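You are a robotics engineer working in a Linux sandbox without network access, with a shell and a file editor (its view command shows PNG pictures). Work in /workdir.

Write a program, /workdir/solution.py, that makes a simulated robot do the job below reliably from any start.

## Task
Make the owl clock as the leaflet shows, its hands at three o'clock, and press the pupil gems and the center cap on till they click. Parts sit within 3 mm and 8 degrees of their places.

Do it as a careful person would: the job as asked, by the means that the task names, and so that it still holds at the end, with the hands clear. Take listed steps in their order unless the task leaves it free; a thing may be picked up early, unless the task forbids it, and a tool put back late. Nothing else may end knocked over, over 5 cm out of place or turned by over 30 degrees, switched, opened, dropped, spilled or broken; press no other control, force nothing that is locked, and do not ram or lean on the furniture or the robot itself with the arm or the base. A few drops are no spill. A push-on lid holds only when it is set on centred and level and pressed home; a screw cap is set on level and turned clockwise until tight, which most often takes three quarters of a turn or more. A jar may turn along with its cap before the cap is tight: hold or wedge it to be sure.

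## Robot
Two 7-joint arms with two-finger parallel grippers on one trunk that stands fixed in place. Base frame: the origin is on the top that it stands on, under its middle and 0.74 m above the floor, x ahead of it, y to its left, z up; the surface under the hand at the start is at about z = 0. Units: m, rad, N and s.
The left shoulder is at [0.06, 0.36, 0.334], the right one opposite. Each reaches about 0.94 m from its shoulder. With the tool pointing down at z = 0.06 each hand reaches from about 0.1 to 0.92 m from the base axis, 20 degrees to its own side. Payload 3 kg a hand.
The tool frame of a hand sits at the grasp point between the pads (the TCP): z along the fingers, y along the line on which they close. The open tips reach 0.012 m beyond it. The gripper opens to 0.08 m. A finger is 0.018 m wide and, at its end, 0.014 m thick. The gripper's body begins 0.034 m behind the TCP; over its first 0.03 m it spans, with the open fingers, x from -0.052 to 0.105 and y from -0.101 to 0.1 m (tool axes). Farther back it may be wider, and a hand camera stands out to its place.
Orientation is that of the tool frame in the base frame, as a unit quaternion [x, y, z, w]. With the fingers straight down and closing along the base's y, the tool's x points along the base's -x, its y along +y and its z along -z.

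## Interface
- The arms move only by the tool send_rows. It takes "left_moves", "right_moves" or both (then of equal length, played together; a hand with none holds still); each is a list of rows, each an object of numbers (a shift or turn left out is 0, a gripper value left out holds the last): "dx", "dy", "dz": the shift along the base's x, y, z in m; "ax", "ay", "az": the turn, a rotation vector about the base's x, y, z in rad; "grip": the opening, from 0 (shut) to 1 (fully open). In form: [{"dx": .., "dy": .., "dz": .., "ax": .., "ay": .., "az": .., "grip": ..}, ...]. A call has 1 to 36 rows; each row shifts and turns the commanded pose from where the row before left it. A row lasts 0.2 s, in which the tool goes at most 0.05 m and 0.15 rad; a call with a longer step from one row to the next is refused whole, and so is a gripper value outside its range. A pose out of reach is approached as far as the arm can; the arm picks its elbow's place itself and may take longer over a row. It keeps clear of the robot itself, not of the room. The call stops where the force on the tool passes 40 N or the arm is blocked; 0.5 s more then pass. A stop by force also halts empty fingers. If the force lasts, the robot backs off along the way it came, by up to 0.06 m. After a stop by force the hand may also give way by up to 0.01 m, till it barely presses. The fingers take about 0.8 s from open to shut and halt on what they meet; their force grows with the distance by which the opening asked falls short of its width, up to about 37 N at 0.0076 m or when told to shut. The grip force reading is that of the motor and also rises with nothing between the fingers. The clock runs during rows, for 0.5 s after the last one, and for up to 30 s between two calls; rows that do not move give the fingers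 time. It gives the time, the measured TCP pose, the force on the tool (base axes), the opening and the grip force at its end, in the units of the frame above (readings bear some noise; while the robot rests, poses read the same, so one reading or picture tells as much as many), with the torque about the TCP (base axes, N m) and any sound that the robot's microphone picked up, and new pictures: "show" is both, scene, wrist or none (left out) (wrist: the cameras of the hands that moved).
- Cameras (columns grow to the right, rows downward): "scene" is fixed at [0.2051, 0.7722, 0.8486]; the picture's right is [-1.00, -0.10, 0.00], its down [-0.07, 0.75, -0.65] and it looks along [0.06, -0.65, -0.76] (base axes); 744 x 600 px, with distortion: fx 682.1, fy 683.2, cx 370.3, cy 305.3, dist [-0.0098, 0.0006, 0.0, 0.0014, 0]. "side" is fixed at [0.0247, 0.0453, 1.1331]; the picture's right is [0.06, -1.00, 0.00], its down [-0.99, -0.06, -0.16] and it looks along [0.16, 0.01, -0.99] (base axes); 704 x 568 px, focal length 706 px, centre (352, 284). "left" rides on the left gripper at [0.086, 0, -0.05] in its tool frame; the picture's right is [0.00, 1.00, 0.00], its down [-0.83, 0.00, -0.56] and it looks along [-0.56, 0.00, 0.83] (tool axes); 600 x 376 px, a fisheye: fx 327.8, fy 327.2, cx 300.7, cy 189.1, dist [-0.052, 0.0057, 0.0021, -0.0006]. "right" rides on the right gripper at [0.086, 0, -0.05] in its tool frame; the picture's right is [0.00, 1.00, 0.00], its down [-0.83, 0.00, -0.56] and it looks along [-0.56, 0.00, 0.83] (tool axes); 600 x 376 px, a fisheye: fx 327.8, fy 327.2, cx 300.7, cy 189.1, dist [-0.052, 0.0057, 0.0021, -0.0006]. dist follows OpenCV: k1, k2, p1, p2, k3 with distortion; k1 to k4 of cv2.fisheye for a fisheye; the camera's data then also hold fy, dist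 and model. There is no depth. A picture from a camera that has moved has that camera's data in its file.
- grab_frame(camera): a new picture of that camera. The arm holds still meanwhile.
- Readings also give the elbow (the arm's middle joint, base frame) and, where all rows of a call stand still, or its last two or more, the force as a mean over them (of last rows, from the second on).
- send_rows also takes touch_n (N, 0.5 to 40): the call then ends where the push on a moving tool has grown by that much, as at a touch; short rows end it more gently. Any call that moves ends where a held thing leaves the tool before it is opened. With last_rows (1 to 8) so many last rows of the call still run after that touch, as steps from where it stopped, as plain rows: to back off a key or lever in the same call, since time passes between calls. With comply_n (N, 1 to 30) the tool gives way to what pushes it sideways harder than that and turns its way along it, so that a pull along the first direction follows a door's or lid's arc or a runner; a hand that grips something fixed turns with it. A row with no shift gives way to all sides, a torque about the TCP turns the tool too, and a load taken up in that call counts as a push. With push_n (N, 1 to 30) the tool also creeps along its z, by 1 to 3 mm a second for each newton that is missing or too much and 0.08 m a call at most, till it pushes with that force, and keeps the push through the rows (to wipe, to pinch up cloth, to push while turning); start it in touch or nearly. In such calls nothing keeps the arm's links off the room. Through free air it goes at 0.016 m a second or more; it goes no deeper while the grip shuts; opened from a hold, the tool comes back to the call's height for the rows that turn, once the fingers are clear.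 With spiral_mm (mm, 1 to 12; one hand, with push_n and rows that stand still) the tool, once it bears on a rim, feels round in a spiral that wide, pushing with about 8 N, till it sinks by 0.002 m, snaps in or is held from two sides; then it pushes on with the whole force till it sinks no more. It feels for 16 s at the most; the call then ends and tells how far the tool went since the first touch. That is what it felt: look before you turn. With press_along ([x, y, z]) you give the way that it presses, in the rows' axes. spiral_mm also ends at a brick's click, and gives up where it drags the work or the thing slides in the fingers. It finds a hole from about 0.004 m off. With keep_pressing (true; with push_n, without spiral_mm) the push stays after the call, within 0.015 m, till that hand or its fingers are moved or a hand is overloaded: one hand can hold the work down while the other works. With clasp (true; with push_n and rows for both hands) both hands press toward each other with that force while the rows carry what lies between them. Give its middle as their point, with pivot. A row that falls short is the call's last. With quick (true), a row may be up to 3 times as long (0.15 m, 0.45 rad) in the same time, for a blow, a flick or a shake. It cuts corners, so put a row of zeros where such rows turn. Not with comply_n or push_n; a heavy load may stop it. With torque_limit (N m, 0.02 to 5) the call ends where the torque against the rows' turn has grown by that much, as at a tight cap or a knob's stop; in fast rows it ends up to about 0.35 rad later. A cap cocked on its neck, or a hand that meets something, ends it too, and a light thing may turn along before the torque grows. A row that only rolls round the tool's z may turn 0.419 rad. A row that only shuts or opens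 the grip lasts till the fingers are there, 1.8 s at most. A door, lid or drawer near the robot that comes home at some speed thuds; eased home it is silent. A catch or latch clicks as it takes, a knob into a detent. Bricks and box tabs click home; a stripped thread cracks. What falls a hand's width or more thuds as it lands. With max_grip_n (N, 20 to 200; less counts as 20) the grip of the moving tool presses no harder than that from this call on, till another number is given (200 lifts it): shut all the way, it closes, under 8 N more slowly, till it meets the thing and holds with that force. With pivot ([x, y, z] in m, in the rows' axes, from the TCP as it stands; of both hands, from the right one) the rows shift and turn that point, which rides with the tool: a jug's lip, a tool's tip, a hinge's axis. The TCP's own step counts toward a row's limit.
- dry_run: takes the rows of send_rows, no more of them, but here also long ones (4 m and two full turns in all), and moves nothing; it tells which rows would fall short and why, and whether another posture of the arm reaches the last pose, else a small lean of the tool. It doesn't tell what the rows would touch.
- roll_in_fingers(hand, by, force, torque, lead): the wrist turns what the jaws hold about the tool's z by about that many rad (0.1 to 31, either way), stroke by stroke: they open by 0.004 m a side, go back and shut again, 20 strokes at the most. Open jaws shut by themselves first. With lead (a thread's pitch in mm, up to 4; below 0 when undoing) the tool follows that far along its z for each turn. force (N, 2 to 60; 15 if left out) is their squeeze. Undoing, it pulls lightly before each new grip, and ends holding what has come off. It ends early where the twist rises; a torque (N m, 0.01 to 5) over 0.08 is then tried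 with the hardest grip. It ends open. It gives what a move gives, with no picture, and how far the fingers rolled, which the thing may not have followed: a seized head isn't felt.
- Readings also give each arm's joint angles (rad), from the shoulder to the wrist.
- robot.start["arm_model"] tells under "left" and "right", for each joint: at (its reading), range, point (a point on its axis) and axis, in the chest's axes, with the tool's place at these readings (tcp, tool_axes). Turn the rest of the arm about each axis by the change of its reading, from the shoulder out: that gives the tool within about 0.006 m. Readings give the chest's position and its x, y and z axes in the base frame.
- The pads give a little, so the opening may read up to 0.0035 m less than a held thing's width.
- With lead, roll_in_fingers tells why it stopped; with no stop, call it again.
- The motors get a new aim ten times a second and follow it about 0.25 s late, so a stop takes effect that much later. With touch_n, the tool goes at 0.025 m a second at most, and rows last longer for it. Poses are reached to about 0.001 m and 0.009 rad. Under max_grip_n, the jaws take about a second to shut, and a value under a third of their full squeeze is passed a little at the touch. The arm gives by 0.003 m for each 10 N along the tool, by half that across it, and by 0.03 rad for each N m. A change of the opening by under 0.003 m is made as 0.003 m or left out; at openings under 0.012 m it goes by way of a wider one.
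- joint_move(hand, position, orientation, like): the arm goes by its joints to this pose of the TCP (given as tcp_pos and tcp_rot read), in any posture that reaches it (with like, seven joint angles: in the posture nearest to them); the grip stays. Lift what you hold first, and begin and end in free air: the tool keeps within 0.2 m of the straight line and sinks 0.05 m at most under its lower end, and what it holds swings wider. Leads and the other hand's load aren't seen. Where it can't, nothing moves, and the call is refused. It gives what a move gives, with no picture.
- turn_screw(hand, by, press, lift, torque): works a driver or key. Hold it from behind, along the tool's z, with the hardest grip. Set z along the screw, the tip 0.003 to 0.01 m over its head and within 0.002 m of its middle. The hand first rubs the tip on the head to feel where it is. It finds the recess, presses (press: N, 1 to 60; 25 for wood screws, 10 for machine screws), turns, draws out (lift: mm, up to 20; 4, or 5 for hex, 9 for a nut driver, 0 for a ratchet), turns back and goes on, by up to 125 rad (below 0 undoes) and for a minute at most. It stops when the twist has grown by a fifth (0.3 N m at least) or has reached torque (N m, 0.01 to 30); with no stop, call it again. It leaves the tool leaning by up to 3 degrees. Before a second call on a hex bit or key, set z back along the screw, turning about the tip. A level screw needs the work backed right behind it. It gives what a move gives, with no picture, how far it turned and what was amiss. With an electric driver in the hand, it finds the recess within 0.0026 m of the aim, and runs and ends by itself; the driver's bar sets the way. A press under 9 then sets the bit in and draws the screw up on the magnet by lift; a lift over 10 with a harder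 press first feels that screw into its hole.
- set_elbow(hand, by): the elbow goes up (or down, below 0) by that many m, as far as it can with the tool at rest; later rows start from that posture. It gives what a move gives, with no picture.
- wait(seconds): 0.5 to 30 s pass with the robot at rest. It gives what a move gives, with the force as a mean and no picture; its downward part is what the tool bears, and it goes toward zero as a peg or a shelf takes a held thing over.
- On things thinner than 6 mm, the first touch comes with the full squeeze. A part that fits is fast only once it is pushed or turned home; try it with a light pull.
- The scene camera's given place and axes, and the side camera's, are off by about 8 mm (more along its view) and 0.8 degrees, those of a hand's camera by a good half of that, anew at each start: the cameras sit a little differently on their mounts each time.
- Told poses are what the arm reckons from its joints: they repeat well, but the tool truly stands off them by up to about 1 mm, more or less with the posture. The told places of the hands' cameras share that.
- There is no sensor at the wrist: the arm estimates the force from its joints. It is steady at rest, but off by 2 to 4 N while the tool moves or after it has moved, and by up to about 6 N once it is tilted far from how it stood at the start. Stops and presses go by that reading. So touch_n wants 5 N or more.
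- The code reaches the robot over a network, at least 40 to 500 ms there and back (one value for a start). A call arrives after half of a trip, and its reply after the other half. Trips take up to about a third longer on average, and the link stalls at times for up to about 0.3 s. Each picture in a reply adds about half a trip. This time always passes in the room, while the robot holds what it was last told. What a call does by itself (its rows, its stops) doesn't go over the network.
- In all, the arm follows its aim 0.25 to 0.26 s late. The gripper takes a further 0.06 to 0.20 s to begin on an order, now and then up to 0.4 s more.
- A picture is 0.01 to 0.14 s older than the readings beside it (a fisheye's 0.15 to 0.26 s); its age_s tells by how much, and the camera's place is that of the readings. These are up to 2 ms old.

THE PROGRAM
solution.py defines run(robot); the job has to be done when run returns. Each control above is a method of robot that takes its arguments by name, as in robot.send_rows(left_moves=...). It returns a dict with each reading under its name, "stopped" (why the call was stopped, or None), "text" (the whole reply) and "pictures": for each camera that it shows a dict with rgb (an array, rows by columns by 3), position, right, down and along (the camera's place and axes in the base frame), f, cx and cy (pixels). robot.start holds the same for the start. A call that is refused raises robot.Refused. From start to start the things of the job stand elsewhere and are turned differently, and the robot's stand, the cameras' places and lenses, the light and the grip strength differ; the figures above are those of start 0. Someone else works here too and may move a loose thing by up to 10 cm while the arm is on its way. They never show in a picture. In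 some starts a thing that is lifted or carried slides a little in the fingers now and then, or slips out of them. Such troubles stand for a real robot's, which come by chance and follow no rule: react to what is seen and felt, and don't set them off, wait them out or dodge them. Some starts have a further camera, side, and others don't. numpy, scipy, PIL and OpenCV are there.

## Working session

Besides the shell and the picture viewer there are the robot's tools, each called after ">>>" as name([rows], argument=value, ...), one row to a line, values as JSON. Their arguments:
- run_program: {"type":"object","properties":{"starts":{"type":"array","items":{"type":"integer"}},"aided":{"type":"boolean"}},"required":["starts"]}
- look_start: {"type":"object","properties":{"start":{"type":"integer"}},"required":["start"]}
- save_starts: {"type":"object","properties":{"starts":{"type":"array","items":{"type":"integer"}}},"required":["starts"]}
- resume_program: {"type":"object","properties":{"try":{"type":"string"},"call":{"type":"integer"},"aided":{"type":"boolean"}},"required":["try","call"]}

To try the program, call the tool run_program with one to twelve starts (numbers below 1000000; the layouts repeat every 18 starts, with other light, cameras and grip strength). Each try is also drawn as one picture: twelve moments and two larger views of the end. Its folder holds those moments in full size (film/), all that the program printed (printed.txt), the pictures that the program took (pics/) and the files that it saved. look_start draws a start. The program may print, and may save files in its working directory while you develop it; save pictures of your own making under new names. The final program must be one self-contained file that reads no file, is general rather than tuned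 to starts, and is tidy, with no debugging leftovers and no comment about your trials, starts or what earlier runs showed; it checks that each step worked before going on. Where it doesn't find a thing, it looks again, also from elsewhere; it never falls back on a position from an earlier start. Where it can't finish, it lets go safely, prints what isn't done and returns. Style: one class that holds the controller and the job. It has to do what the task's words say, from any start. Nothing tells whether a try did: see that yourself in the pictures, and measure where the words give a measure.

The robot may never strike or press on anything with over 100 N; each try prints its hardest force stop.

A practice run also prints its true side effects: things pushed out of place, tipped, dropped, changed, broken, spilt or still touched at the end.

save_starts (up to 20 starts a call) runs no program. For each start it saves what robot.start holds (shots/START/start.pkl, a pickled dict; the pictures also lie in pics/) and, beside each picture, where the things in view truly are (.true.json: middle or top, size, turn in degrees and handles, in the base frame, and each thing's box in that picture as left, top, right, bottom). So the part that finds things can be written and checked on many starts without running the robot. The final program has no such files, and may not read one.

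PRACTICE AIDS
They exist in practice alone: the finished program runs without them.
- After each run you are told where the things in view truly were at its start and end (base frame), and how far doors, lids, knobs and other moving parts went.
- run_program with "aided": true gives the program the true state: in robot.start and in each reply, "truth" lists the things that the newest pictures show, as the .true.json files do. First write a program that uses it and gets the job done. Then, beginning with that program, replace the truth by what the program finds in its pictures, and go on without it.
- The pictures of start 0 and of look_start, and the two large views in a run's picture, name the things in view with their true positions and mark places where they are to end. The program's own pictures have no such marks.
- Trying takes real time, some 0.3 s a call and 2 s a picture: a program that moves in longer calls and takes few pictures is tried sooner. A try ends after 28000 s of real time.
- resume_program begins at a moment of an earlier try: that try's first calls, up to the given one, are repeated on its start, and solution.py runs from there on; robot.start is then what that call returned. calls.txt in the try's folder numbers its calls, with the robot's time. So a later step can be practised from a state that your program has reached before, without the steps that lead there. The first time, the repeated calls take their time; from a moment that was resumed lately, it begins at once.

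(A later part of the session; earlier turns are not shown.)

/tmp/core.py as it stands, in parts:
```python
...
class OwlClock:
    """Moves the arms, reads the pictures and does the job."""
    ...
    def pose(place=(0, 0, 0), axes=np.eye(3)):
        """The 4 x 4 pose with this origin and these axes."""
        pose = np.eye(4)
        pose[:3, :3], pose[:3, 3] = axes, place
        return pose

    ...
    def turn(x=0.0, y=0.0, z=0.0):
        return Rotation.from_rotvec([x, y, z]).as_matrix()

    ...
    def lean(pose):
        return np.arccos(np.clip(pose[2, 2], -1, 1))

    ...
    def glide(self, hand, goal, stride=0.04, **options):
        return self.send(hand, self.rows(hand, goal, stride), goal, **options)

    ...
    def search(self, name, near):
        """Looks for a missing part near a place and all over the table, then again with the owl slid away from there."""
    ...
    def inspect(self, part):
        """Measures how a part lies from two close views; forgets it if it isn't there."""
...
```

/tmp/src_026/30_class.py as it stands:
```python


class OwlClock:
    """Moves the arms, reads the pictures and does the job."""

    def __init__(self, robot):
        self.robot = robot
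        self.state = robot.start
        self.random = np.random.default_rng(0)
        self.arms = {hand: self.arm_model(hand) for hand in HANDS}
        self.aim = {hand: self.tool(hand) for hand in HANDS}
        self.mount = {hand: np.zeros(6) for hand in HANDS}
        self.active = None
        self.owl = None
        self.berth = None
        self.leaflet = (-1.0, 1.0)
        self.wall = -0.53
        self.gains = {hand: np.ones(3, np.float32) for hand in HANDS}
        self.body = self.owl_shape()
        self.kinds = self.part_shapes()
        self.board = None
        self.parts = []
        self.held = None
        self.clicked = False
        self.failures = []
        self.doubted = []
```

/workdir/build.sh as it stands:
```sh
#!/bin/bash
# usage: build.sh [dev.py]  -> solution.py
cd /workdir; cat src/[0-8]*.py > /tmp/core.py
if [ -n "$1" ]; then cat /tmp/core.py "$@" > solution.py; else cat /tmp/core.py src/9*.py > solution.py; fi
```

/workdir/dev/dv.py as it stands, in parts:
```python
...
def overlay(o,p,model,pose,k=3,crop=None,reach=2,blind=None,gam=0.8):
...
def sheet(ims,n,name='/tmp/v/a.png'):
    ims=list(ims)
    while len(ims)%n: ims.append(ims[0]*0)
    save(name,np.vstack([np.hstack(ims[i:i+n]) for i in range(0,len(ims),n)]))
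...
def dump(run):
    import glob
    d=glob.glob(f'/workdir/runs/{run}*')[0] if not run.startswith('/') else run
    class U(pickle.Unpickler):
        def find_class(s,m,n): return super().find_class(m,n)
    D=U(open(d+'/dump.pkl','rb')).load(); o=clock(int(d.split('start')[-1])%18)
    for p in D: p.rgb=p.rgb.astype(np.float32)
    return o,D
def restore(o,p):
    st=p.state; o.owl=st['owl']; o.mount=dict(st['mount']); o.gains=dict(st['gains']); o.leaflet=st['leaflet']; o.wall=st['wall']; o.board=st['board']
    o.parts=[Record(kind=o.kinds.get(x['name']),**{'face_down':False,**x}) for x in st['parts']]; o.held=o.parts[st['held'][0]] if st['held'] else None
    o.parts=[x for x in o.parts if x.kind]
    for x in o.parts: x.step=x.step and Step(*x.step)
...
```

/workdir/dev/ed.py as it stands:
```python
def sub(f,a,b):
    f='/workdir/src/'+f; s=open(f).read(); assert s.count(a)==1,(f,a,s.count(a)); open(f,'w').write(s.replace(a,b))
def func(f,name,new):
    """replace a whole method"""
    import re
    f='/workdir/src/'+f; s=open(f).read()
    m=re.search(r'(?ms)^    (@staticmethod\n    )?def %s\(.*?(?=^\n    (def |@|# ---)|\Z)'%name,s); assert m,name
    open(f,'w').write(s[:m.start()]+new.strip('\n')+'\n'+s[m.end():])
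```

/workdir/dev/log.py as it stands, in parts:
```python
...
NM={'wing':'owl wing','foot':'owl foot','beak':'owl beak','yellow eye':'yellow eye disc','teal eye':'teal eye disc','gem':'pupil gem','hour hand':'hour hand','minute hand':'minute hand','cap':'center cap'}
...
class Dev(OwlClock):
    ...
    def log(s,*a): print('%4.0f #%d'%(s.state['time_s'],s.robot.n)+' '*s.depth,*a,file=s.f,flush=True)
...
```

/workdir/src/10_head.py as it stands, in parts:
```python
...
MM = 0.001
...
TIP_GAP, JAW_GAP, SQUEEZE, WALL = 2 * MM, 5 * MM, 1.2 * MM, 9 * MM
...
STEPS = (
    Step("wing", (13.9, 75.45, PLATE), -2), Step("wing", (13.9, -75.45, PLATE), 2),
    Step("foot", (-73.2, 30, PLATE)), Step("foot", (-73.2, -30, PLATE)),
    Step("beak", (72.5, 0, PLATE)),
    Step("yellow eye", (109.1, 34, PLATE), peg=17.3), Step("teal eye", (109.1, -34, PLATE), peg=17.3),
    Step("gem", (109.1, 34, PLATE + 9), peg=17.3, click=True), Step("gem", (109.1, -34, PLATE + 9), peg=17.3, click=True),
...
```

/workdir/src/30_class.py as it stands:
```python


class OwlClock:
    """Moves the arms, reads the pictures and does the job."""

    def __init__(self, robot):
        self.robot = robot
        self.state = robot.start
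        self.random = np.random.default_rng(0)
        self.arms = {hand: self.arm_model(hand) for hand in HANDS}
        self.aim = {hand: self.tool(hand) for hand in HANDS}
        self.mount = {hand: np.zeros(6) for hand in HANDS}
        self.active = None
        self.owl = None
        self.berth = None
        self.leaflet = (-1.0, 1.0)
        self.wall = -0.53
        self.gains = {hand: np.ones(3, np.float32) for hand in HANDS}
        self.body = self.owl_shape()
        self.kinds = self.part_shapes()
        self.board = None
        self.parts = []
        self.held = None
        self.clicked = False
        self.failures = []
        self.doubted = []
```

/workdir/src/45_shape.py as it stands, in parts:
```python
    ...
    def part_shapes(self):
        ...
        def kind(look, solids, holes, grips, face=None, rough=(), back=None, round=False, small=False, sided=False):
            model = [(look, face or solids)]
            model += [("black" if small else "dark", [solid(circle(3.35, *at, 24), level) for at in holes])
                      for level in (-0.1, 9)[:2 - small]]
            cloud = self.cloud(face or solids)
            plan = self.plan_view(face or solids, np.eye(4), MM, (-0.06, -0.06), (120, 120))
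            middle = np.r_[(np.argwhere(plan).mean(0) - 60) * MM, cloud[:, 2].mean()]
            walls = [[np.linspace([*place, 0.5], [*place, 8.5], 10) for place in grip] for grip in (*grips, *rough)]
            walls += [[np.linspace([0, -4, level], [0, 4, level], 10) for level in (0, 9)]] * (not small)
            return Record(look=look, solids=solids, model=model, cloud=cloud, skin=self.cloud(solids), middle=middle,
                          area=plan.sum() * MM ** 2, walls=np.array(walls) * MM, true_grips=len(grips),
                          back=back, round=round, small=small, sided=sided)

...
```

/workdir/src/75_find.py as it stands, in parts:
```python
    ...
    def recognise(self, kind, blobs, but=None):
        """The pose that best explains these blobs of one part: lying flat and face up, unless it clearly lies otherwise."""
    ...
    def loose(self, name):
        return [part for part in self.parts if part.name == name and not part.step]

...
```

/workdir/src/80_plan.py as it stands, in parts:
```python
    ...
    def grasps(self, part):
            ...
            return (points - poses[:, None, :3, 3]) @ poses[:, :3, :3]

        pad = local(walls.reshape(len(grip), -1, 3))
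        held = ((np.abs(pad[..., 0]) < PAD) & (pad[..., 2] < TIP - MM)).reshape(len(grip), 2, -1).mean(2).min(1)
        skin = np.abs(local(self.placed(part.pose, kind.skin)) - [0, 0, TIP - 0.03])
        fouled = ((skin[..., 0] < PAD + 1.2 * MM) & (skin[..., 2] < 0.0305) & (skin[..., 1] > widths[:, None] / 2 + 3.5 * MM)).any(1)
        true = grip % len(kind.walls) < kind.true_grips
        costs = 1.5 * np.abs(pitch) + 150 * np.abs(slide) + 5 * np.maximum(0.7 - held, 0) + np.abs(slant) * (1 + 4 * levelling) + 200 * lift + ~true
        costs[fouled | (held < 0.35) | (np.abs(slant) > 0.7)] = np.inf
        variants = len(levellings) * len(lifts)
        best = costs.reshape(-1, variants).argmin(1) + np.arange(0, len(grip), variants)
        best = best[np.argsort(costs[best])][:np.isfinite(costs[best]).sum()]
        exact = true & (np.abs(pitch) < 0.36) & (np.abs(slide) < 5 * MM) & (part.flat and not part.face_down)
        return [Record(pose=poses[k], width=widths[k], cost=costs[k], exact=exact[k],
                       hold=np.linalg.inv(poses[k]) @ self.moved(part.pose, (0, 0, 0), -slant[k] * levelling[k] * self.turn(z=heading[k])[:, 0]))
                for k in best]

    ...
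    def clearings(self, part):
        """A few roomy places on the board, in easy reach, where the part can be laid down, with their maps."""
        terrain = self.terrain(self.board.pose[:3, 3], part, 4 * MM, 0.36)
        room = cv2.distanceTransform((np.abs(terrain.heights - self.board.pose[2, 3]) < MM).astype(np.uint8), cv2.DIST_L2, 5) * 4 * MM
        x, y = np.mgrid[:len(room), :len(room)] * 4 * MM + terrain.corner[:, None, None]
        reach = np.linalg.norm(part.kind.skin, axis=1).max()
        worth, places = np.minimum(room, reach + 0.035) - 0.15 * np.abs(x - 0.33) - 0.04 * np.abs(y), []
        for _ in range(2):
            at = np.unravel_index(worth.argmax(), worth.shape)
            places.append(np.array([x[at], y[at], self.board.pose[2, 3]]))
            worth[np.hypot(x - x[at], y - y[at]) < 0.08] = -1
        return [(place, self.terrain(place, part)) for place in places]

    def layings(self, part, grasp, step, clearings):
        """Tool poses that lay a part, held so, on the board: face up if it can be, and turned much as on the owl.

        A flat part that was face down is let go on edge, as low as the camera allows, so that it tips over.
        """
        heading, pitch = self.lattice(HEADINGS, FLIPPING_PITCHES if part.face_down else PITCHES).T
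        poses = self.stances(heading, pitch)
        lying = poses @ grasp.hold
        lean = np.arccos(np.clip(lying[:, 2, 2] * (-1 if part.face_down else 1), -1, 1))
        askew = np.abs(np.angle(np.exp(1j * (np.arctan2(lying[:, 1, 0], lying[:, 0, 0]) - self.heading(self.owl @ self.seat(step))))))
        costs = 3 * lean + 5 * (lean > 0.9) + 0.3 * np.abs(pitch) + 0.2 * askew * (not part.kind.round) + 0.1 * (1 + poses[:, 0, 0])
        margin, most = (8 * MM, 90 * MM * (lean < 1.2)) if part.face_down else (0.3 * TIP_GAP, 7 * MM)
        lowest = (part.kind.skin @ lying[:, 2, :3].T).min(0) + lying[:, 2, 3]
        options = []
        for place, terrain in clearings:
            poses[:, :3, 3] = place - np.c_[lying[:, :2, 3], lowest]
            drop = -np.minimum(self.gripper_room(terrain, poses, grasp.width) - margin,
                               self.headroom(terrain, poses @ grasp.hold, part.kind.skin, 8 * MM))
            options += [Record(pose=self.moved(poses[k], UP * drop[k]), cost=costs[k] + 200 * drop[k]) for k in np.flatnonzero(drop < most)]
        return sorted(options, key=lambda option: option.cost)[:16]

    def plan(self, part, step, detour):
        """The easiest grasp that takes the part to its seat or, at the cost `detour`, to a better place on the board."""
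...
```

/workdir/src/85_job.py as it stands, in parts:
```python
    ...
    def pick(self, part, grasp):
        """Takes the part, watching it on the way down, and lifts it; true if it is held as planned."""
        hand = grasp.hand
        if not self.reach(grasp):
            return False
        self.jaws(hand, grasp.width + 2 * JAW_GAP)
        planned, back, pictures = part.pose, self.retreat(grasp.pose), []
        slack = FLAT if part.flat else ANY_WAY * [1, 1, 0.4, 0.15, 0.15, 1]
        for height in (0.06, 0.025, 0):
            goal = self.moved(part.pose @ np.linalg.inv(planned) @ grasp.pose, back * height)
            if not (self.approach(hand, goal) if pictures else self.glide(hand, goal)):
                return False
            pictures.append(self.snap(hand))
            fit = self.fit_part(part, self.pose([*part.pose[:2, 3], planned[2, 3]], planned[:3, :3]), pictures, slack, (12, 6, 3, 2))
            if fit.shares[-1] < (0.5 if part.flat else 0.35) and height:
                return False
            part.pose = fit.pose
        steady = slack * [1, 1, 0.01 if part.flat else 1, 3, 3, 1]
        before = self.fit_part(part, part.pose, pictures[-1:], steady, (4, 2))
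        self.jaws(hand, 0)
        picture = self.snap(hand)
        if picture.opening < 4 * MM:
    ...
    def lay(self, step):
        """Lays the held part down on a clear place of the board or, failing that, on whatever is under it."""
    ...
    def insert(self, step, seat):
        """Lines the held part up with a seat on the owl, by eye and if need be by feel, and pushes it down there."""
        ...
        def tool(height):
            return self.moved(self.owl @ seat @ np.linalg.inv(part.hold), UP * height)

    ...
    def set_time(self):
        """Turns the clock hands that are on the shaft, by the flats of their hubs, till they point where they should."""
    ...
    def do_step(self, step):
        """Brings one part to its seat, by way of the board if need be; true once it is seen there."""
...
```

```bash
cd /workdir && sed -e 's/  */ /g' runs/040_start123/log.txt | awk '/436 #6 PLAN/,/458 #24 PICK/' | cut -c1-150;  sed -e 's/  */ /g' runs/040_start123/log.txt | awk '/484 #47 PICK/,/501 #55 LAY/' | cut -c1-150; sed -e 's/  */ /g' runs/040_start123/log.txt | awk '/989 #415 PICK/,0' | grep -v "fit \|RECOG" | cut -c1-170
```

```text
 436 #6 PLAN wing[ 286.9 -196.8 8.6] h21 l0 FACEDOWN -> way(left False tot3.3 g3.2 w30 at[ 316. -186. 27.] z[-0.67, -0.26, -0.7] yaw21)
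 444 #9 send l True grip z114.8 [ 0.2 -0.4 -0.2] [-0. -0.1 -0.2] F[1.1 1.5 0.1] w40.0
 446 #12 fit pick purple [2] s1.00 n161 [ 0.1 0.1 -0.1] [ 0. -0. -0.]
 448 #13 send l True touch=12 z52.0 [-0.2 -0.3 0.4] [-0. -0.1 -0.2] F[ 0.3 0.3 -0.3] w40.0
 449 #15 fit pick purple [2, 3] s0.98 n325 [ 0. 0. -0.1] [ 0. -0.1 -0. ]
 451 #16 send l True touch=12 z26.4 [-0.1 0.2 -0.2] [-0. -0.1 -0.2] F[ 0.4 0.7 -0.2] w40.0
 452 #18 fit pick purple [2, 3, 4] s0.98 n494 [-0. -0. -0.2] [-0. -0.1 -0. ]
 452 #18 fit pick purple [4] s0.97 n166 [-0.2 -0.1 -0.2] [ 0. -0.1 -0. ]
 453 #19 send l True grip z26.6 [ 0.1 0.4 -0. ] [-0. -0.1 -0.2] F[0.1 1.2 0.3] w0.0
 457 #23 send l True grip z26.5 [ 0. 0.4 -0.1] [-0. -0.1 -0.2] F[0. 1.1 0. ] w40.0
 458 #24 PICK wing[ 287. -196.6 8.7] h21 l0 FACEDOWN -> False
 484 #47 PICK wing[ 259.3 -202.2 8.7] h15 l0 FACEDOWN -> True
 494 #51 fit follow_hold purple [12] s0.64 n67 [ 0.4 -0.1 -3.4] [-0.2 7.1 -0. ]
 494 #51 FOLLOW_HOLD pic12 -> True
 494 #52 REPLY send_rows stopped in row 5 (left hand): the force on the tool changed by as much as was asked; the c 
 498 #52 send l False touch=8 z80.0 [ 2.3 -1.8 67.7] [-0.8 -0.3 -0.4] F[-0.9 0.7 0.4] w32.3
 500 #54 send l True grip z79.3 [-0.9 0.4 -0.7] [0.1 0.5 0. ] F[-1.4 0. -0.4] w43.5
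 501 #55 LAY wing -> None
 989 #415 PICK yellow eye[ 392.2 -136.4 9.5] h-143 l0 FACEDOWN -> True
1001 #423 send l True touch=12 z92.3 [ 0.5 0. -0.4] [0.3 0.1 0.2] F[2.3 0.7 0.4] w50.9
1002 #424 send l True touch=6 z80.6 [-0.1 0.3 -0.1] [0.3 0.1 0.2] F[ 2.3 -0.4 0.6] w50.9
1004 #426 send l True grip z80.8 [-0.1 0.3 0.1] [0.3 0.1 0.2] F[ 2.2 -0.3 0.6] w61.8
1005 #427 LAY yellow eye -> None
1018 #433 INSPECT yellow eye[342.9 378. 9.2] h1 l0 -> True
1018 #433 PLAN yellow eye[342.9 378. 9.2] h1 l0 -> way(right True tot1.6 g1.4 w52 at[343. 378. 26.] z[-0.27, 0.11, -0.96] yaw-22)
1033 #439 send r True grip z114.7 [-0.2 -0. -0.3] [-0.1 -0.1 0.1] F[ 0.3 -0.2 0.5] w61.8
1037 #443 send r True touch=12 z50.3 [-0. -0.4 -0.3] [-0.1 -0.1 0.1] F[ 1.6 -0.9 0.2] w61.8
1040 #446 send r True touch=12 z25.6 [0.1 0.4 0.1] [-0.1 -0.1 0.1] F[ 0.3 -1.3 0.2] w61.8
1043 #449 send r True grip z25.9 [0.1 0.4 0.4] [-0.1 -0.1 0.1] F[ 0.3 -1.3 0.2] w50.9
1046 #453 PICK yellow eye[343. 378.9 9.2] h1 l0 -> True
1054 #461 send r True touch=12 z75.1 [-0.4 0.2 0.2] [-0.1 0.2 -0.3] F[ 0.5 -0.2 -1. ] w50.9
1055 #462 send r True touch=12 z69.4 [ 0.2 -0.4 -0.5] [-0.2 0.2 -0.3] F[-0.4 -0.9 1.4] w50.9
1057 #463 send r True touch=10 z53.8 [ 0.3 -0.1 0.1] [-0.2 0.2 -0.3] F[ 1.8 -1.1 0.4] w50.9
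1058 #464 send r True touch=10 z50.8 [ 0.5 -0.1 2.1] [-0.1 0.2 -0.3] F[ 0.1 -2. 6.2] w50.9
1058 #464 INSERT yellow eye -> True
1060 #466 send r True grip z50.8 [ 0.5 -0.1 0. ] [0. 0.2 0.1] F[1.7 0. 1.2] w61.8
1061 #467 PUT_ON yellow eye -> True
1062 #469 SEATED yellow eye[398.7 115.7 34.1] h22 l0 -> True
1062 #469 DO_STEP yellow eye -> True
1071 #476 INSPECT cap[ 278.2 -121.1 10.8] h-124 l0 -> True
1071 #476 PLAN cap[ 278.2 -121.1 10.8] h-124 l0 -> way(left True tot0.1 g0.0 w16 at[ 278. -121. 25.] z[0.0, 0.0, -1.0] yaw-102)
1083 #481 send l True grip z114.9 [-0. -0.2 -0.1] [-0.1 -0.1 0.2] F[ 0.2 0.2 -0.5] w25.9
1087 #485 send l True touch=12 z49.4 [ 0. -0.3 -0.7] [-0.1 -0.1 0.2] F[0.2 0.7 0.7] w25.9
1090 #488 send l True touch=12 z24.9 [-0.1 0.4 -0.3] [-0. -0.2 0.1] F[0.1 1.5 0.5] w25.9
1092 #491 send l True grip z25.0 [ 0. 0.5 -0.2] [-0. -0.2 0.2] F[0.1 1.5 0.5] w14.7
1096 #495 PICK cap[ 277.3 -123.8 10.9] h-124 l0 -> True
1096 #495 Traceback (most recent call last):
 File "solution.py", line 1580, in run
 try: work(d)
 ~~~~^^^
 File "solution.py", line 1589, in work
 print(step.name,d.do_step(step))
 ~~~~~~~~~^^^^^^
 File "solution.py", line 1550, in f
 s.depth+=1; r=base(s,*a,**k); s.depth-=1
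 ~~~~^^^^^^^^^^
 File "solution.py", line 1456, in do_step
 if picked and grasp.final and self.put_on(step):
 ~~~~~~~~~~~^^^^^^
 File "solution.py", line 1588, in <lambda>
 d.put_on=lambda step: print('cap ready') or 1/0
 ~^~
ZeroDivisionError: division by zero
```

```bash
cd /workdir && python3 - <<'E'
import sys; sys.path.insert(0,'dev')
from ed import *
sub('30_class.py','''        self.failures = []
''','''        self.failures = []
        self.bumps = []
''')
sub('85_job.py','''else self.glide(hand, goal)):
                return False
            pictures.append''','''else self.glide(hand, goal)):
                self.bumps += [part.pose @ np.linalg.inv(planned) @ grasp.pose] * ("force" in str(self.state["stopped"]))
                return False
            pictures.append''')
sub('80_plan.py','''        costs[fouled | (held''','''        for bump in self.bumps:
            costs += 3 * ((np.linalg.norm(poses[:, :2, 3] - bump[:2, 3], axis=1) < 12 * MM) & (np.abs(poses[:, :3, 1] @ bump[:3, 1]) > 0.85))
        costs[fouled | (held''')
sub('80_plan.py','''        for _ in range(2):
            at = np''','''        for bump in self.bumps:
            worth -= np.maximum(0.08 - np.hypot(x - bump[0, 3], y - bump[1, 3]), 0)
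        for _ in range(2):
            at = np''')
sub('80_plan.py','''        costs = 3 * lean + 5 * (lean > 0.9) + 0.3 * np.abs(pitch) + 0.2 * askew * (not part.kind.round) + 0.1 * (1 + poses[:, 0, 0])
        margin, most = (8 * MM, 90 * MM * (lean < 1.2)) if part.face_down else (0.3 * TIP_GAP, 7 * MM)
''','''        costs = 3 * lean + 0.3 * np.abs(pitch) + 0.2 * askew * (not part.kind.round) + 0.1 * (1 + poses[:, 0, 0])
        costs += 40 * np.maximum(lean - 1.1, 0) if part.face_down else 5 * (lean > 0.9)
        margin, most = (8 * MM, 90 * MM * (lean < 1.45)) if part.face_down else (0.3 * TIP_GAP, 7 * MM)
''')
E
grep -n -B8 "INSPECT cap" runs/040_start123/log.txt | cut -c1-120 | tail -9
cat > /tmp/t6.py <<'E'
import sys; sys.path.insert(0,'/workdir/dev')
from dv import *
o,D=dump('040_start123')
ks=[p.n for p in D if p.by=='look'][-2:]; print(ks)
restore(o,D[ks[-1]]); part=o.loose('cap')[0]; kind=part.kind
print([t for t in D[ks[-1]].truth if 'cap' in t['name']])
blobs=[min(o.blobs(D[k],kind,part),key=lambda b:np.linalg.norm(b.place-part.pose[:3,3])) for k in ks]
base=o.fit; F=[]
def fit(*a,**k):
    f=base(*a,**k); F.append(f); print('lean0 %.0f -> %.0f'%(np.degrees(o.lean(a[1])),np.degrees(o.lean(f.pose))),'s%.2f'%f.support,len(f.misses),f.pose[:3,3]*1e3); return f
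o.fit=fit
b=o.recognise(kind,blobs,part)
F2=sorted(F,key=lambda f:-f.merit)
print([(round(f.merit,1),round(np.degrees(o.lean(f.pose)))) for f in F2])
inv=[f for f in F2 if o.lean(f.pose)>2][0]
sheet([overlay(o,D[k],kind.model,f.pose,k=6,crop=300) for f in (b,inv) for k in ks],4)
E
rm -f /tmp/v/a.png; python3 /tmp/t6.py
```

```text
317-1060 #466   send r True grip z50.8 [ 0.5 -0.1  0. ] [0.  0.2 0.1] F[1.7 0.  1.2] w61.8
318-1061 #467  PUT_ON yellow eye -> True
319-1062 #469   fit seated owl [104] s0.91 n402 [ 0.1 -0.1 -0.4] [ 0.1 -0.3  0. ]
320-1062 #469   fit seated yellow [104] s0.86 n121 [0.2 0.2 0.4] [0.  0.1 0. ]
321-1062 #469  SEATED yellow eye[398.7 115.7  34.1] h22 l0 -> True
322-1062 #469 DO_STEP yellow eye -> True
323-1067 #473   RECOGNISE -> fit s0.87 True
324-1071 #476   RECOGNISE -> fit s0.88 True
325:1071 #476  INSPECT cap[ 278.2 -121.1   10.8] h-124 l0 -> True
[105, 106]
[{'name': 'center cap', 'centre': [0.278, -0.123, 0.016], 'size': [0.016, 0.016, 0.014], 'yaw': 151.0, 'tilt': 180, 'foot_top_z': [0.009, 0.023]}]
lean0 0 -> 0 s0.91 97 [ 278.22 -121.1    10.72]
lean0 180 -> 180 s0.64 136 [ 278.29 -121.69   23.36]
lean0 90 -> 90 s0.65 103 [ 284.72 -122.7    18.  ]
lean0 90 -> 90 s0.57 102 [ 279.19 -114.93   16.83]
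lean0 90 -> 90 s0.58 102 [ 271.94 -121.81   17.1 ]
lean0 90 -> 90 s0.66 103 [ 279.06 -127.77   18.16]
lean0 90 -> 90 s0.64 103 [ 283.39 -125.53   17.81]
lean0 90 -> 90 s0.61 103 [ 275.01 -115.97   17.21]
lean0 90 -> 90 s0.51 103 [ 282.17 -116.13   17.46]
lean0 90 -> 90 s0.56 102 [ 275.62 -127.26   17.7 ]
lean0 23 -> 11 s0.81 97 [ 278.48 -120.22   13.76]
lean0 23 -> 1 s0.89 98 [ 278.31 -121.61   13.34]
lean0 23 -> 3 s0.89 98 [ 278.19 -121.33   13.38]
lean0 132 -> 133 s0.52 138 [ 280.32 -123.94   21.25]
lean0 52 -> 29 s0.55 102 [ 277.85 -119.96   17.5 ]
lean0 132 -> 101 s0.58 104 [ 274.44 -126.72   20.82]
[(np.float64(49.2), 0), (np.float64(36.0), 1), (np.float64(36.0), 3), (np.float64(28.4), 11), (np.float64(28.3), 180), (np.float64(25.2), 90), (np.float64(24.2), 90), (np.float64(23.2), 90), (np.float64(20.2), 90), (np.float64(16.6), 90), (np.float64(15.6), 90), (np.float64(14.6), 90), (np.float64(10.2), 90), (np.float64(4.1), 101), (np.float64(2.4), 29), (np.float64(-3.0), 133)]
```

View /tmp/v/a.png

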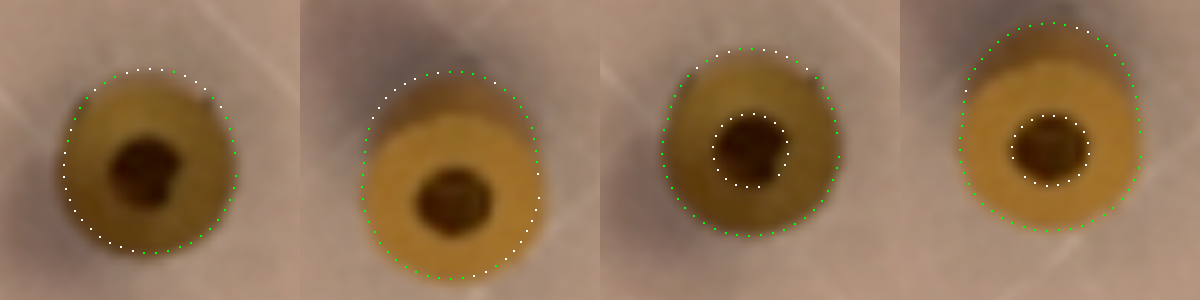

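```bash
cd /workdir && python3 - <<'E'
import sys; sys.path.insert(0,'dev')
from ed import *
sub('45_shape.py','("black" if small else "dark", [solid','("black" if look == "dark" else "dark", [solid')
E
cat > /tmp/t7.py <<'E'
import sys,glob,re; sys.path.insert(0,'/workdir/dev')
from dv import *
name=sys.argv[1]
for run in sys.argv[2:]:
    run=run.split('/')[-1]
    try: o,D=dump(run)
    except Exception as e: continue
    out=[]
    # picks of this kind: the two looks before them
    for k,p in enumerate(D):
        if p.by=='pick' and D[k-1].by=='look' and D[k-2].by=='look':
            restore(o,p)
            part=min([x for x in o.parts if not x.step],key=lambda x:np.linalg.norm(x.pose[:2,3]-p.tool[:2,3]))
            if part.name!=name: continue
            bl=[[b for b in o.blobs(D[j],part.kind,part) if np.linalg.norm(b.place-part.pose[:3,3])<0.03] for j in (k-2,k-1)]
            if not all(bl): out.append('noblob'); continue
            F=[]; base=OwlClock.fit
            def fit(*a,**kw): f=base(o,*a,**kw); F.append(f); return f
            o.fit=fit
            b=o.recognise(part.kind,[x[0] for x in bl],part); del o.fit
            sec=max([f for f in F if abs(o.lean(f.pose)-o.lean(b.pose))>0.8],key=lambda f:f.merit)
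            out.append('was%.0f now%.0f s%.2f m%.0f / l%.0f m%.0f'%(np.degrees(o.lean(part.pose)),np.degrees(o.lean(b.pose)),b.support,b.merit,np.degrees(o.lean(sec.pose)),sec.merit))
    if out: print(run,out,flush=True)
E
python3 /tmp/t7.py cap runs/040_* runs/034_* runs/026_* runs/021_*
```

```text
040_start123 ['was0 now180 s0.90 m64 / l0 m49']
034_start118 ['was0 now0 s0.96 m53 / l180 m33']
034_start119 ['was0 now0 s0.85 m44 / l180 m31']
034_start120 ['was0 now0 s0.97 m55 / l180 m38']
034_start125 ['was0 now0 s0.97 m54 / l180 m38']
034_start126 ['was0 now0 s1.00 m58 / l180 m36']
034_start131 ['was0 now0 s0.97 m55 / l180 m38']
034_start132 ['was0 now0 s0.95 m50 / l180 m35']
034_start134 ['was0 now0 s0.88 m45 / l180 m33']
026_start109 ['was0 now0 s0.90 m49 / l180 m34']
026_start110 ['was0 now0 s0.88 m50 / l180 m39']
026_start111 ['was0 now0 s0.96 m55 / l180 m35']
026_start112 ['was0 now0 s0.96 m53 / l180 m33']
026_start115 ['was0 now0 s0.94 m52 / l180 m35']
026_start116 ['was0 now0 s1.00 m50 / l180 m40', 'was0 now0 s0.95 m58 / l180 m38']
026_start117 ['was0 now0 s0.96 m54 / l180 m40']
021_start100 ['was0 now0 s0.95 m54 / l180 m35']
021_start101 ['was0 now0 s0.87 m44 / l180 m38']
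021_start102 ['was0 now0 s0.92 m50 / l180 m33']
021_start103 ['was0 now0 s0.92 m50 / l180 m32']
021_start104 ['was0 now0 s0.89 m47 / l180 m30']
021_start106 ['was0 now0 s0.86 m41 / l180 m26']
021_start107 ['was0 now0 s0.97 m56 / l180 m38']
021_start108 ['was0 now0 s0.96 m53 / l180 m36']
```

```bash
cd /workdir && cat > /tmp/exp_flip3.py <<'E'
def tilt(d,part):
    T=[t for t in d.truth if t['name']==NM[part.name]]
    t=min(T,key=lambda t:np.linalg.norm(np.array(t['centre'][:2])-part.pose[:2,3]))
    return t['tilt']
def invert(d,name):
    base=d.layings; kind=d.kinds[name]
    F=d.pose([0,0,2*kind.middle[2] if kind.small else 0.009],d.turn(x=np.pi))
    d.layings=lambda part,grasp,step,cl: base(part,Record(hold=grasp.hold@F,width=grasp.width),step,cl)
    seat=d.seatings; d.seatings=lambda *a:[]
    step=[s for s in STEPS if s.name==name][0]; near=d.owl[:3,3]
    for _ in range(6):
        if not d.loose(name): d.search(name,near)
        part=min(d.loose(name),key=lambda p:np.linalg.norm(p.pose[:3,3]-near))
        if not d.inspect(part): continue
        print(name,'seen lean %.0f'%np.degrees(d.lean(part.pose)),'true',tilt(d,part),flush=True)
        if tilt(d,part)>150: break
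        g=d.plan(part,step,0)
        if g: d.pick(part,g)
        if d.held: d.lay(step)
        near=part.pose[:3,3]
    del d.layings,d.seatings
    return part
def work(d):
    for name,k in (('gem',7),('hour hand',9),('minute hand',10)):
        part=invert(d,name)
        d.log('=== RIGHTING')
        if name=='gem': d.parts=[p for p in d.parts if p.name!='gem' or p is part]; keep=d.missing; d.missing=lambda n: 0 if n=='gem' and d.loose('gem') else keep(n)
        print(name,d.do_step(STEPS[k]),flush=True); d.set_time()
    print('cap',d.do_step(STEPS[11]))
E
python3 dev/resume.py 040_start123 105 /tmp/exp_flip3.py; grep -n " 106[1-3]\.[0-9] s" runs/040_start123/calls.txt
```

```text
767:767 1061.1 s send_rows
768:768 1062.2 s wait
769:769 1062.2 s grab_frame
770:770 1063.7 s send_rows
```

>>> resume_program(try="040_start123", call=769, aided=true)

```text
start 123: the program ran to its end; ended at 3225 s after 1332 calls; force stops 1, the hardest at 40 N; side effects: none; picture: runs/041_start123/film.png
truly, at the start (base frame, m): owl clock body middle [0.325, 0.08, 0.036], turned -90.0 degrees; owl wing middle [0.42, 0.359, 0.014], turned -17.0 degrees; yellow eye disc middle [0.442, -0.082, 0.014], turned -137.0 degrees; owl foot middle [0.253, 0.346, 0.014], turned -94.0 degrees; owl wing middle [0.402, -0.236, 0.014], turned 37.0 degrees; teal eye disc middle [0.373, 0.219, 0.014], turned -72.0 degrees; owl foot middle [0.047, 0.22, 0.005], turned 69.0 degrees; owl beak middle [0.357, -0.064, 0.014], turned -115.0 degrees; hour hand middle [0.236, -0.07, 0.014], turned -90.0 degrees; minute hand middle [0.166, -0.1, 0.014], turned 134.0 degrees; pupil gem middle [0.284, 0.23, 0.016], turned 180.0 degrees; pupil gem middle [0.31, 0.28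, 0.016], turned -90.0 degrees; center cap middle [0.32, -0.125, 0.016], turned -90.0 degrees; owl clock leaflet middle [0.603, 0.07, 0.133], turned -90.0 degrees
truly, at the end (base frame, m): owl clock body middle [0.325, 0.081, 0.036], turned -90.0 degrees; owl wing middle [0.3, 0.157, 0.039], turned -92.0 degrees; yellow eye disc middle [0.399, 0.115, 0.039], turned -87.0 degrees; owl foot middle [0.253, 0.346, 0.014], turned -94.0 degrees; owl wing middle [0.368, -0.092, 0.014], turned -88.0 degrees; teal eye disc middle [0.373, 0.219, 0.014], turned -72.0 degrees; owl foot middle [0.047, 0.22, 0.005], turned 69.0 degrees; owl beak middle [0.257, 0.299, 0.018], turned 68.0 degrees; hour hand middle [0.29, 0.07, 0.04], turned 180.0 degrees; minute hand middle [0.307, 0.081, 0.049], turned -90.0 degrees; pupil gem middle [0.407, 0.331, 0.016], turned -4.0 degrees; pupil gem middle [0.319, -0.15, 0.016], turned 53.0 degrees; center cap middle [0.29, 0.081, 0.061], turned 45.0 degrees; beige project board middle [0.325, 0.08, 0.005], turned -90.0 degrees; owl clock leaflet middle [0.603, 0.07, 0.133], turned -90.0 degrees
gem seen lean 0 true 0
gem seen lean 180 true 180
gem False
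hour hand seen lean 0 true 0
hour hand seen lean 0 true 0
hour hand seen lean 0 true 0
hour hand seen lean 0 true 0
hour hand seen lean 0 true 0
hour hand seen lean 0 true 0
hour hand True
minute hand seen lean 0 true 0
minute hand seen lean 0 true 0
minute hand seen lean 0 true 0
minute hand seen lean 0 true 0
minute hand seen lean 0 true 0
minute hand seen lean 0 true 0
minute hand True
cap True
```

```bash
cd /workdir && grep -E "PLAN|PICK.*False|INSPECT.*False|SEARCH|REPLY|DO_STEP|PUT_ON|REACH|RIGHTING|FOLLOW" runs/041_start123/log.txt | sed -e 's/  */ /g' -e 's/way(//' | cut -c1-150 | head -80
```

```text
1068 #6 PLAN gem[309.7 281.2 8.4] h-60 l0 -> right False tot1.3 g1.2 w18 at[310. 281. 24.] z[-0.12, 0.09, -0.99] yaw142)
1108 #29 REPLY send_rows stopped in row 4 (right hand): the force on the tool changed by as much as was asked; the 
1120 #39 === RIGHTING
1128 #45 PLAN gem[ 342.8 -158. 22.6] h-118 l180 TILTED -> left False tot0.1 g0.0 w18 at[ 343. -158. 28.] z[0.0, 0.0, -1.0] yaw-51)
1179 #71 REPLY send_rows stopped in row 4 (left hand): the force on the tool changed by as much as was asked; the c 
1193 #82 PLAN gem[ 319.9 -150.3 22.8] h95 l180 TILTED -> left False tot0.1 g0.0 w18 at[ 320. -150. 28.] z[-0.0, -0.0, -1.0] yaw-62)
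1249 #116 PLAN gem[ 320.5 -146.2 22.6] h117 l180 TILTED -> left False tot0.1 g0.0 w18 at[ 320. -146. 28.] z[0.0, 0.0, -1.0] yaw-63)
1291 #139 REPLY send_rows stopped in row 4 (left hand): the force on the tool changed by as much as was asked; the c 
1305 #150 PLAN gem[ 320.1 -150.2 22.6] h-176 l180 TILTED -> left False tot0.1 g0.0 w18 at[ 320. -150. 28.] z[0.0, 0.0, -1.0] yaw-63)
1348 #173 REPLY send_rows stopped in row 4 (left hand): the force on the tool changed by as much as was asked; the c 
1361 #183 PLAN gem[ 321.6 -148.8 22.4] h168 l180 TILTED -> left False tot0.1 g0.0 w18 at[ 322. -149. 28.] z[0.0, 0.0, -1.0] yaw-57)
1403 #206 REPLY send_rows stopped in row 5 (left hand): the force on the tool changed by as much as was asked; the c 
1418 #217 PLAN gem[ 319.2 -150.3 22.5] h115 l180 TILTED -> left False tot0.1 g0.0 w18 at[ 319. -150. 28.] z[0.0, 0.0, -1.0] yaw-65)
1474 #251 PLAN gem[ 320.3 -151.2 22.7] h130 l180 TILTED -> left False tot0.1 g0.0 w18 at[ 320. -151. 28.] z[0.0, 0.0, -1.0] yaw-50)
1532 #285 PLAN gem[ 318.9 -150.2 22.8] h127 l180 TILTED -> left False tot0.1 g0.0 w18 at[ 319. -150. 28.] z[0.0, 0.0, -1.0] yaw-53)
1577 #308 REPLY send_rows stopped in row 4 (left hand): the force on the tool changed by as much as was asked; the c 
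1591 #319 PLAN gem[ 320.8 -150.2 22.9] h145 l180 TILTED -> left False tot0.1 g0.0 w18 at[ 321. -150. 28.] z[0.0, 0.0, -1.0] yaw-57)
1651 #353 PLAN gem[ 319.6 -150.3 22.6] h-121 l180 TILTED -> left False tot0.1 g0.0 w18 at[ 320. -150. 28.] z[0.0, 0.0, -1.0] yaw-76)
1696 #376 REPLY send_rows stopped in row 4 (left hand): the force on the tool changed by as much as was asked; the c 
1712 #387 PLAN gem[ 318.4 -149.4 22.6] h180 l180 TILTED -> left False tot0.1 g0.0 w18 at[ 318. -149. 28.] z[0.0, 0.0, -1.0] yaw-68)
1772 #421 PLAN gem[ 320.3 -150.1 22.6] h175 l180 TILTED -> left False tot0.1 g0.0 w18 at[ 320. -150. 28.] z[0.0, 0.0, -1.0] yaw-73)
1818 #444 REPLY send_rows stopped in row 4 (left hand): the force on the tool changed by as much as was asked; the c 
1832 #455 PLAN gem[ 319.1 -152.2 22.8] h70 l180 TILTED -> left False tot0.1 g0.0 w18 at[ 319. -152. 28.] z[-0.0, -0.0, -1.0] yaw-65)
1877 #478 REPLY send_rows stopped in row 4 (left hand): the force on the tool changed by as much as was asked; the c 
1892 #489 PLAN gem[ 318.8 -150.2 22.6] h-126 l180 TILTED -> left False tot0.1 g0.0 w18 at[ 319. -150. 28.] z[0.0, 0.0, -1.0] yaw-59)
1934 #512 REPLY send_rows stopped in row 5 (left hand): the force on the tool changed by as much as was asked; the c 
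1948 #522 PLAN gem[ 320.5 -147.7 22.7] h136 l180 TILTED -> left False tot0.1 g0.0 w18 at[ 321. -148. 28.] z[0.0, 0.0, -1.0] yaw-67)
1990 #545 REPLY send_rows stopped in row 5 (left hand): the force on the tool changed by as much as was asked; the c 
2004 #556 PLAN gem[ 316.7 -150.5 22.9] h108 l180 TILTED -> left False tot0.1 g0.0 w18 at[ 317. -151. 28.] z[0.0, 0.0, -1.0] yaw-72)
2067 #590 PLAN gem[ 319.1 -149.5 22.6] h-133 l180 TILTED -> left False tot0.1 g0.0 w18 at[ 319. -150. 28.] z[0.0, 0.0, -1.0] yaw-43)
2131 #624 PLAN gem[ 319.1 -150.7 22.6] h178 l180 TILTED -> left False tot0.1 g0.0 w18 at[ 319. -151. 28.] z[0.0, -0.0, -1.0] yaw-92)
2176 #647 REPLY send_rows stopped in row 4 (left hand): the force on the tool changed by as much as was asked; the c 
2190 #657 PLAN gem[ 319.1 -150.8 22.6] h60 l180 TILTED -> left False tot0.1 g0.0 w18 at[ 319. -151. 28.] z[-0.0, -0.0, -1.0] yaw-52)
2232 #680 REPLY send_rows stopped in row 5 (left hand): the force on the tool changed by as much as was asked; the c 
2247 #691 PLAN gem[ 319.3 -149.6 22.5] h165 l180 TILTED -> left False tot0.1 g0.0 w18 at[ 319. -150. 28.] z[0.0, 0.0, -1.0] yaw-60)
2294 #714 REPLY send_rows stopped in row 5 (left hand): the force on the tool changed by as much as was asked; the c 
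2298 #717 DO_STEP gem -> False
2309 #725 PLAN hour hand[ 209.3 -171. 9.1] h69 l0 -> left False tot0.1 g0.0 w17 at[ 209. -171. 23.] z[0.0, 0.0, -1.0] yaw-133)
2349 #746 FOLLOW_HOLD pic155 -> True
2354 #752 REPLY send_rows stopped in row 5 (left hand): the force on the tool changed by as much as was asked; the c 
2370 #762 PLAN hour hand[326.9 295.5 9.1] h-89 l0 -> left False tot2.5 g2.3 w17 at[328. 300. 26.] z[-0.29, -0.73, -0.62] yaw69)
2417 #786 REPLY send_rows stopped in row 4 (left hand): the force on the tool changed by as much as was asked; the c 
2430 #796 PLAN hour hand[ 406.9 -166.3 9. ] h-94 l0 -> left False tot0.1 g0.0 w17 at[ 407. -166. 23.] z[0.0, 0.0, -1.0] yaw-72)
2467 #819 REPLY send_rows stopped in row 5 (left hand): the force on the tool changed by as much as was asked; the c 
2483 #830 PLAN hour hand[324.6 316.4 9. ] h-88 l0 -> left False tot2.3 g2.2 w17 at[326. 314. 27.] z[-0.29, 0.65, -0.7] yaw-66)
2525 #854 REPLY send_rows stopped in row 4 (left hand): the force on the tool changed by as much as was asked; the c 
2539 #864 PLAN hour hand[ 406.9 -191.3 8.8] h-68 l0 -> left False tot0.1 g0.0 w17 at[ 407. -191. 23.] z[0.0, 0.0, -1.0] yaw-46)
2572 #887 REPLY send_rows stopped in row 4 (left hand): the force on the tool changed by as much as was asked; the c 
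2588 #898 PLAN hour hand[327.3 313.7 8.6] h-76 l0 -> left False tot2.4 g2.2 w17 at[329. 311. 27.] z[-0.43, 0.57, -0.7] yaw-53)
2631 #924 REPLY send_rows stopped in row 5 (left hand): the force on the tool changed by as much as was asked; the c 
2636 #927 === RIGHTING
2645 #934 PLAN hour hand[ 406.8 -190.5 9.3] h-68 l0 -> left True tot0.1 g0.0 w17 at[ 407. -191. 24.] z[0.0, 0.0, -1.0] yaw-46)
2677 #964 PUT_ON hour hand -> True
2678 #966 DO_STEP hour hand -> True
2690 #976 PLAN minute hand[178.4 -87.8 8.8] h-136 l0 -> left False tot0.8 g0.7 w17 at[178. -88. 24.] z[0.0, 0.0, -1.0] yaw157)
2729 #999 REPLY send_rows stopped in row 4 (left hand): the force on the tool changed by as much as was asked; the c 
2741 #1009 PLAN minute hand[341.8 333.2 8.6] h4 l0 -> left False tot2.4 g2.3 w17 at[344. 329. 26.] z[-0.35, 0.7, -0.62] yaw-64)
2792 #1042 PLAN minute hand[ 418.5 -190.2 8.9] h20 l0 -> left False tot0.1 g0.0 w17 at[ 419. -190. 23.] z[0.0, 0.0, -1.0] yaw-2)
2832 #1065 REPLY send_rows stopped in row 4 (left hand): the force on the tool changed by as much as was asked; the c 
2847 #1075 PLAN minute hand[337. 338.5 9. ] h-20 l0 -> left False tot2.6 g2.3 w17 at[337. 334. 26.] z[-0.03, 0.78, -0.62] yaw-87)
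2887 #1098 REPLY send_rows stopped in row 5 (left hand): the force on the tool changed by as much as was asked; the c 
2901 #1108 PLAN minute hand[ 419.8 -192.7 8.8] h15 l0 -> left False tot0.1 g0.0 w17 at[ 420. -193. 23.] z[0.0, 0.0, -1.0] yaw-7)
2939 #1131 REPLY send_rows stopped in row 5 (left hand): the force on the tool changed by as much as was asked; the c 
2951 #1141 PLAN minute hand[348.5 333.7 8.8] h-68 l0 -> right False tot0.8 g0.0 w17 at[349. 334. 23.] z[0.0, 0.0, -1.0] yaw-90)
3001 #1170 REPLY send_rows stopped in row 4 (right hand): the force on the tool changed by as much as was asked; the 
3006 #1173 === RIGHTING
3018 #1180 PLAN minute hand[333.3 331.8 8.6] h11 l0 -> right True tot1.6 g0.5 w17 at[333. 332. 23.] z[0.0, 0.0, -1.0] yaw123)
3053 #1211 PUT_ON minute hand -> True
3054 #1213 DO_STEP minute hand -> True
3066 #1223 PLAN cap[ 278.3 -121.4 23.3] h157 l180 TILTED -> left False tot0.1 g0.0 w16 at[ 278. -121. 29.] z[0.0, -0.0, -1.0] yaw-91)
3118 #1251 REPLY send_rows stopped in row 4 (left hand): the force on the tool changed by as much as was asked; the c 
3134 #1261 PLAN cap[331.2 292.1 17.1] h46 l90 TILTED -> right False tot1.2 g1.1 w16 at[325. 286. 25.] z[0.24, 0.25, -0.94] yaw46)
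3185 #1298 PLAN cap[327.7 284.9 8.7] h-81 l0 -> right True tot0.4 g0.0 w16 at[328. 285. 23.] z[0.0, 0.0, -1.0] yaw-81)
3216 #1326 REPLY send_rows stopped in row 3 (right hand): the force on the tool changed by as much as was asked; the 
3217 #1327 REPLY send_rows snap
3224 #1330 PUT_ON cap -> True
3225 #1332 DO_STEP cap -> True
```

```bash
cd /workdir && sed -e 's/  */ /g' runs/041_start123/log.txt | awk '/1128 #45 PLAN/,/1193 #82 PLAN/' | grep -v "fit pick" | cut -c1-150; sed -e 's/  */ /g' runs/041_start123/log.txt | awk '/2370 #762 PLAN/,/2430 #796 PLAN/' | grep -v "fit pick" | cut -c1-150
```

```text
1128 #45 PLAN gem[ 342.8 -158. 22.6] h-118 l180 TILTED -> way(left False tot0.1 g0.0 w18 at[ 343. -158. 28.] z[0.0, 0.0, -1.0] yaw-51)
1158 #50 send l True grip z115.1 [ 0.2 -0. 0.1] [ 0.1 -0. -0. ] F[ 0.1 1.7 -0.9] w28.5
1162 #54 send l True touch=12 z54.2 [ 0.5 -0.4 0.2] [ 0. -0.2 0.2] F[-0.7 1. 0.3] w28.5
1164 #57 send l True touch=12 z28.1 [ 0.6 -0.2 0.1] [-0.1 0.3 0. ] F[-0.8 -1.2 -0.1] w28.5
1167 #60 send l True grip z28.2 [ 0.5 -0.1 0.2] [-0.1 0.3 -0.1] F[-0.8 -1.1 -0.1] w17.9
1171 #64 PICK gem[ 341.9 -158.7 22.4] h-115 l178 TILTED -> True
1175 #68 fit follow_hold dark [15] s0.77 n43 [-0. 0. 0.] [ 0. 0. -0.]
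1179 #70 send l True touch=12 z36.8 [-0. -0.3 -0.1] [ 0. -0.1 -0.2] F[-1.4 1. 0.4] w17.9
1179 #71 REPLY send_rows stopped in row 4 (left hand): the force on the tool changed by as much as was asked; the c 
1180 #71 send l False touch=6 z26.6 [ 0.3 -0.4 1.7] [ 0. -0.1 -0.2] F[-1.4 0. 1.8] w17.9
1182 #73 send l True grip z26.6 [0. 0. 0.] [0. 0. 0.] F[-1.4 -0.1 1.4] w28.8
1183 #74 LAY gem -> None
1189 #79 RECOGNISE -> fit s0.94 False
1193 #82 RECOGNISE -> fit s0.93 False
1193 #82 fit keep_track owl [17] s0.60 n195 [0.9 0.3 0.3] [ 0.1 -0. -0.2]
1193 #82 INSPECT gem[ 319.9 -150.3 22.8] h95 l180 TILTED -> True
1193 #82 PLAN gem[ 319.9 -150.3 22.8] h95 l180 TILTED -> way(left False tot0.1 g0.0 w18 at[ 320. -150. 28.] z[-0.0, -0.0, -1.0] yaw-62)
2370 #762 PLAN hour hand[326.9 295.5 9.1] h-89 l0 -> way(left False tot2.5 g2.3 w17 at[328. 300. 26.] z[-0.29, -0.73, -0.62] yaw69)
2394 #764 send l True grip z114.6 [-0. 0.2 -0.4] [-0.1 -0.1 -0. ] F[1. 0.2 0.2] w27.2
2398 #768 send l True touch=12 z50.7 [-0.4 0. -0.5] [-0.1 -0. -0.2] F[1. 0.1 0.5] w27.2
2401 #771 send l True touch=12 z26.1 [ 0.9 -0.4 -0.1] [-0.2 -0. -0.2] F[0.6 0.1 0.4] w27.2
2403 #774 send l True grip z26.3 [ 0.9 -0.3 0.1] [-0.1 -0.1 -0.1] F[0.6 0. 0.4] w16.0
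2407 #778 PICK hour hand[326.9 295.4 9.3] h-89 l0 -> True
2414 #783 fit follow_hold red [163] s0.64 n86 [ 0.7 -0.1 0.3] [ 0.1 0.3 -0. ]
2417 #785 send l True touch=12 z52.1 [ 0.1 -0.3 -0.6] [0.1 0. 0. ] F[-2.1 -0.7 0.8] w15.7
2417 #786 REPLY send_rows stopped in row 4 (left hand): the force on the tool changed by as much as was asked; the c 
2419 #786 send l False touch=6 z45.4 [ 0.1 -0.7 4.7] [0.1 0.1 0. ] F[-0.4 -0.8 2. ] w15.7
2420 #788 send l True grip z45.3 [ 0.1 0.1 -0.1] [0. 0. 0.] F[ 0.1 -0.8 0.9] w26.9
2421 #789 LAY hour hand -> None
2425 #793 RECOGNISE -> fit s0.97 True
2430 #796 RECOGNISE -> fit s0.98 True
2430 #796 INSPECT hour hand[ 406.9 -166.3 9. ] h-94 l0 -> True
2430 #796 PLAN hour hand[ 406.9 -166.3 9. ] h-94 l0 -> way(left False tot0.1 g0.0 w17 at[ 407. -166. 23.] z[0.0, 0.0, -1.0] yaw-72)
```

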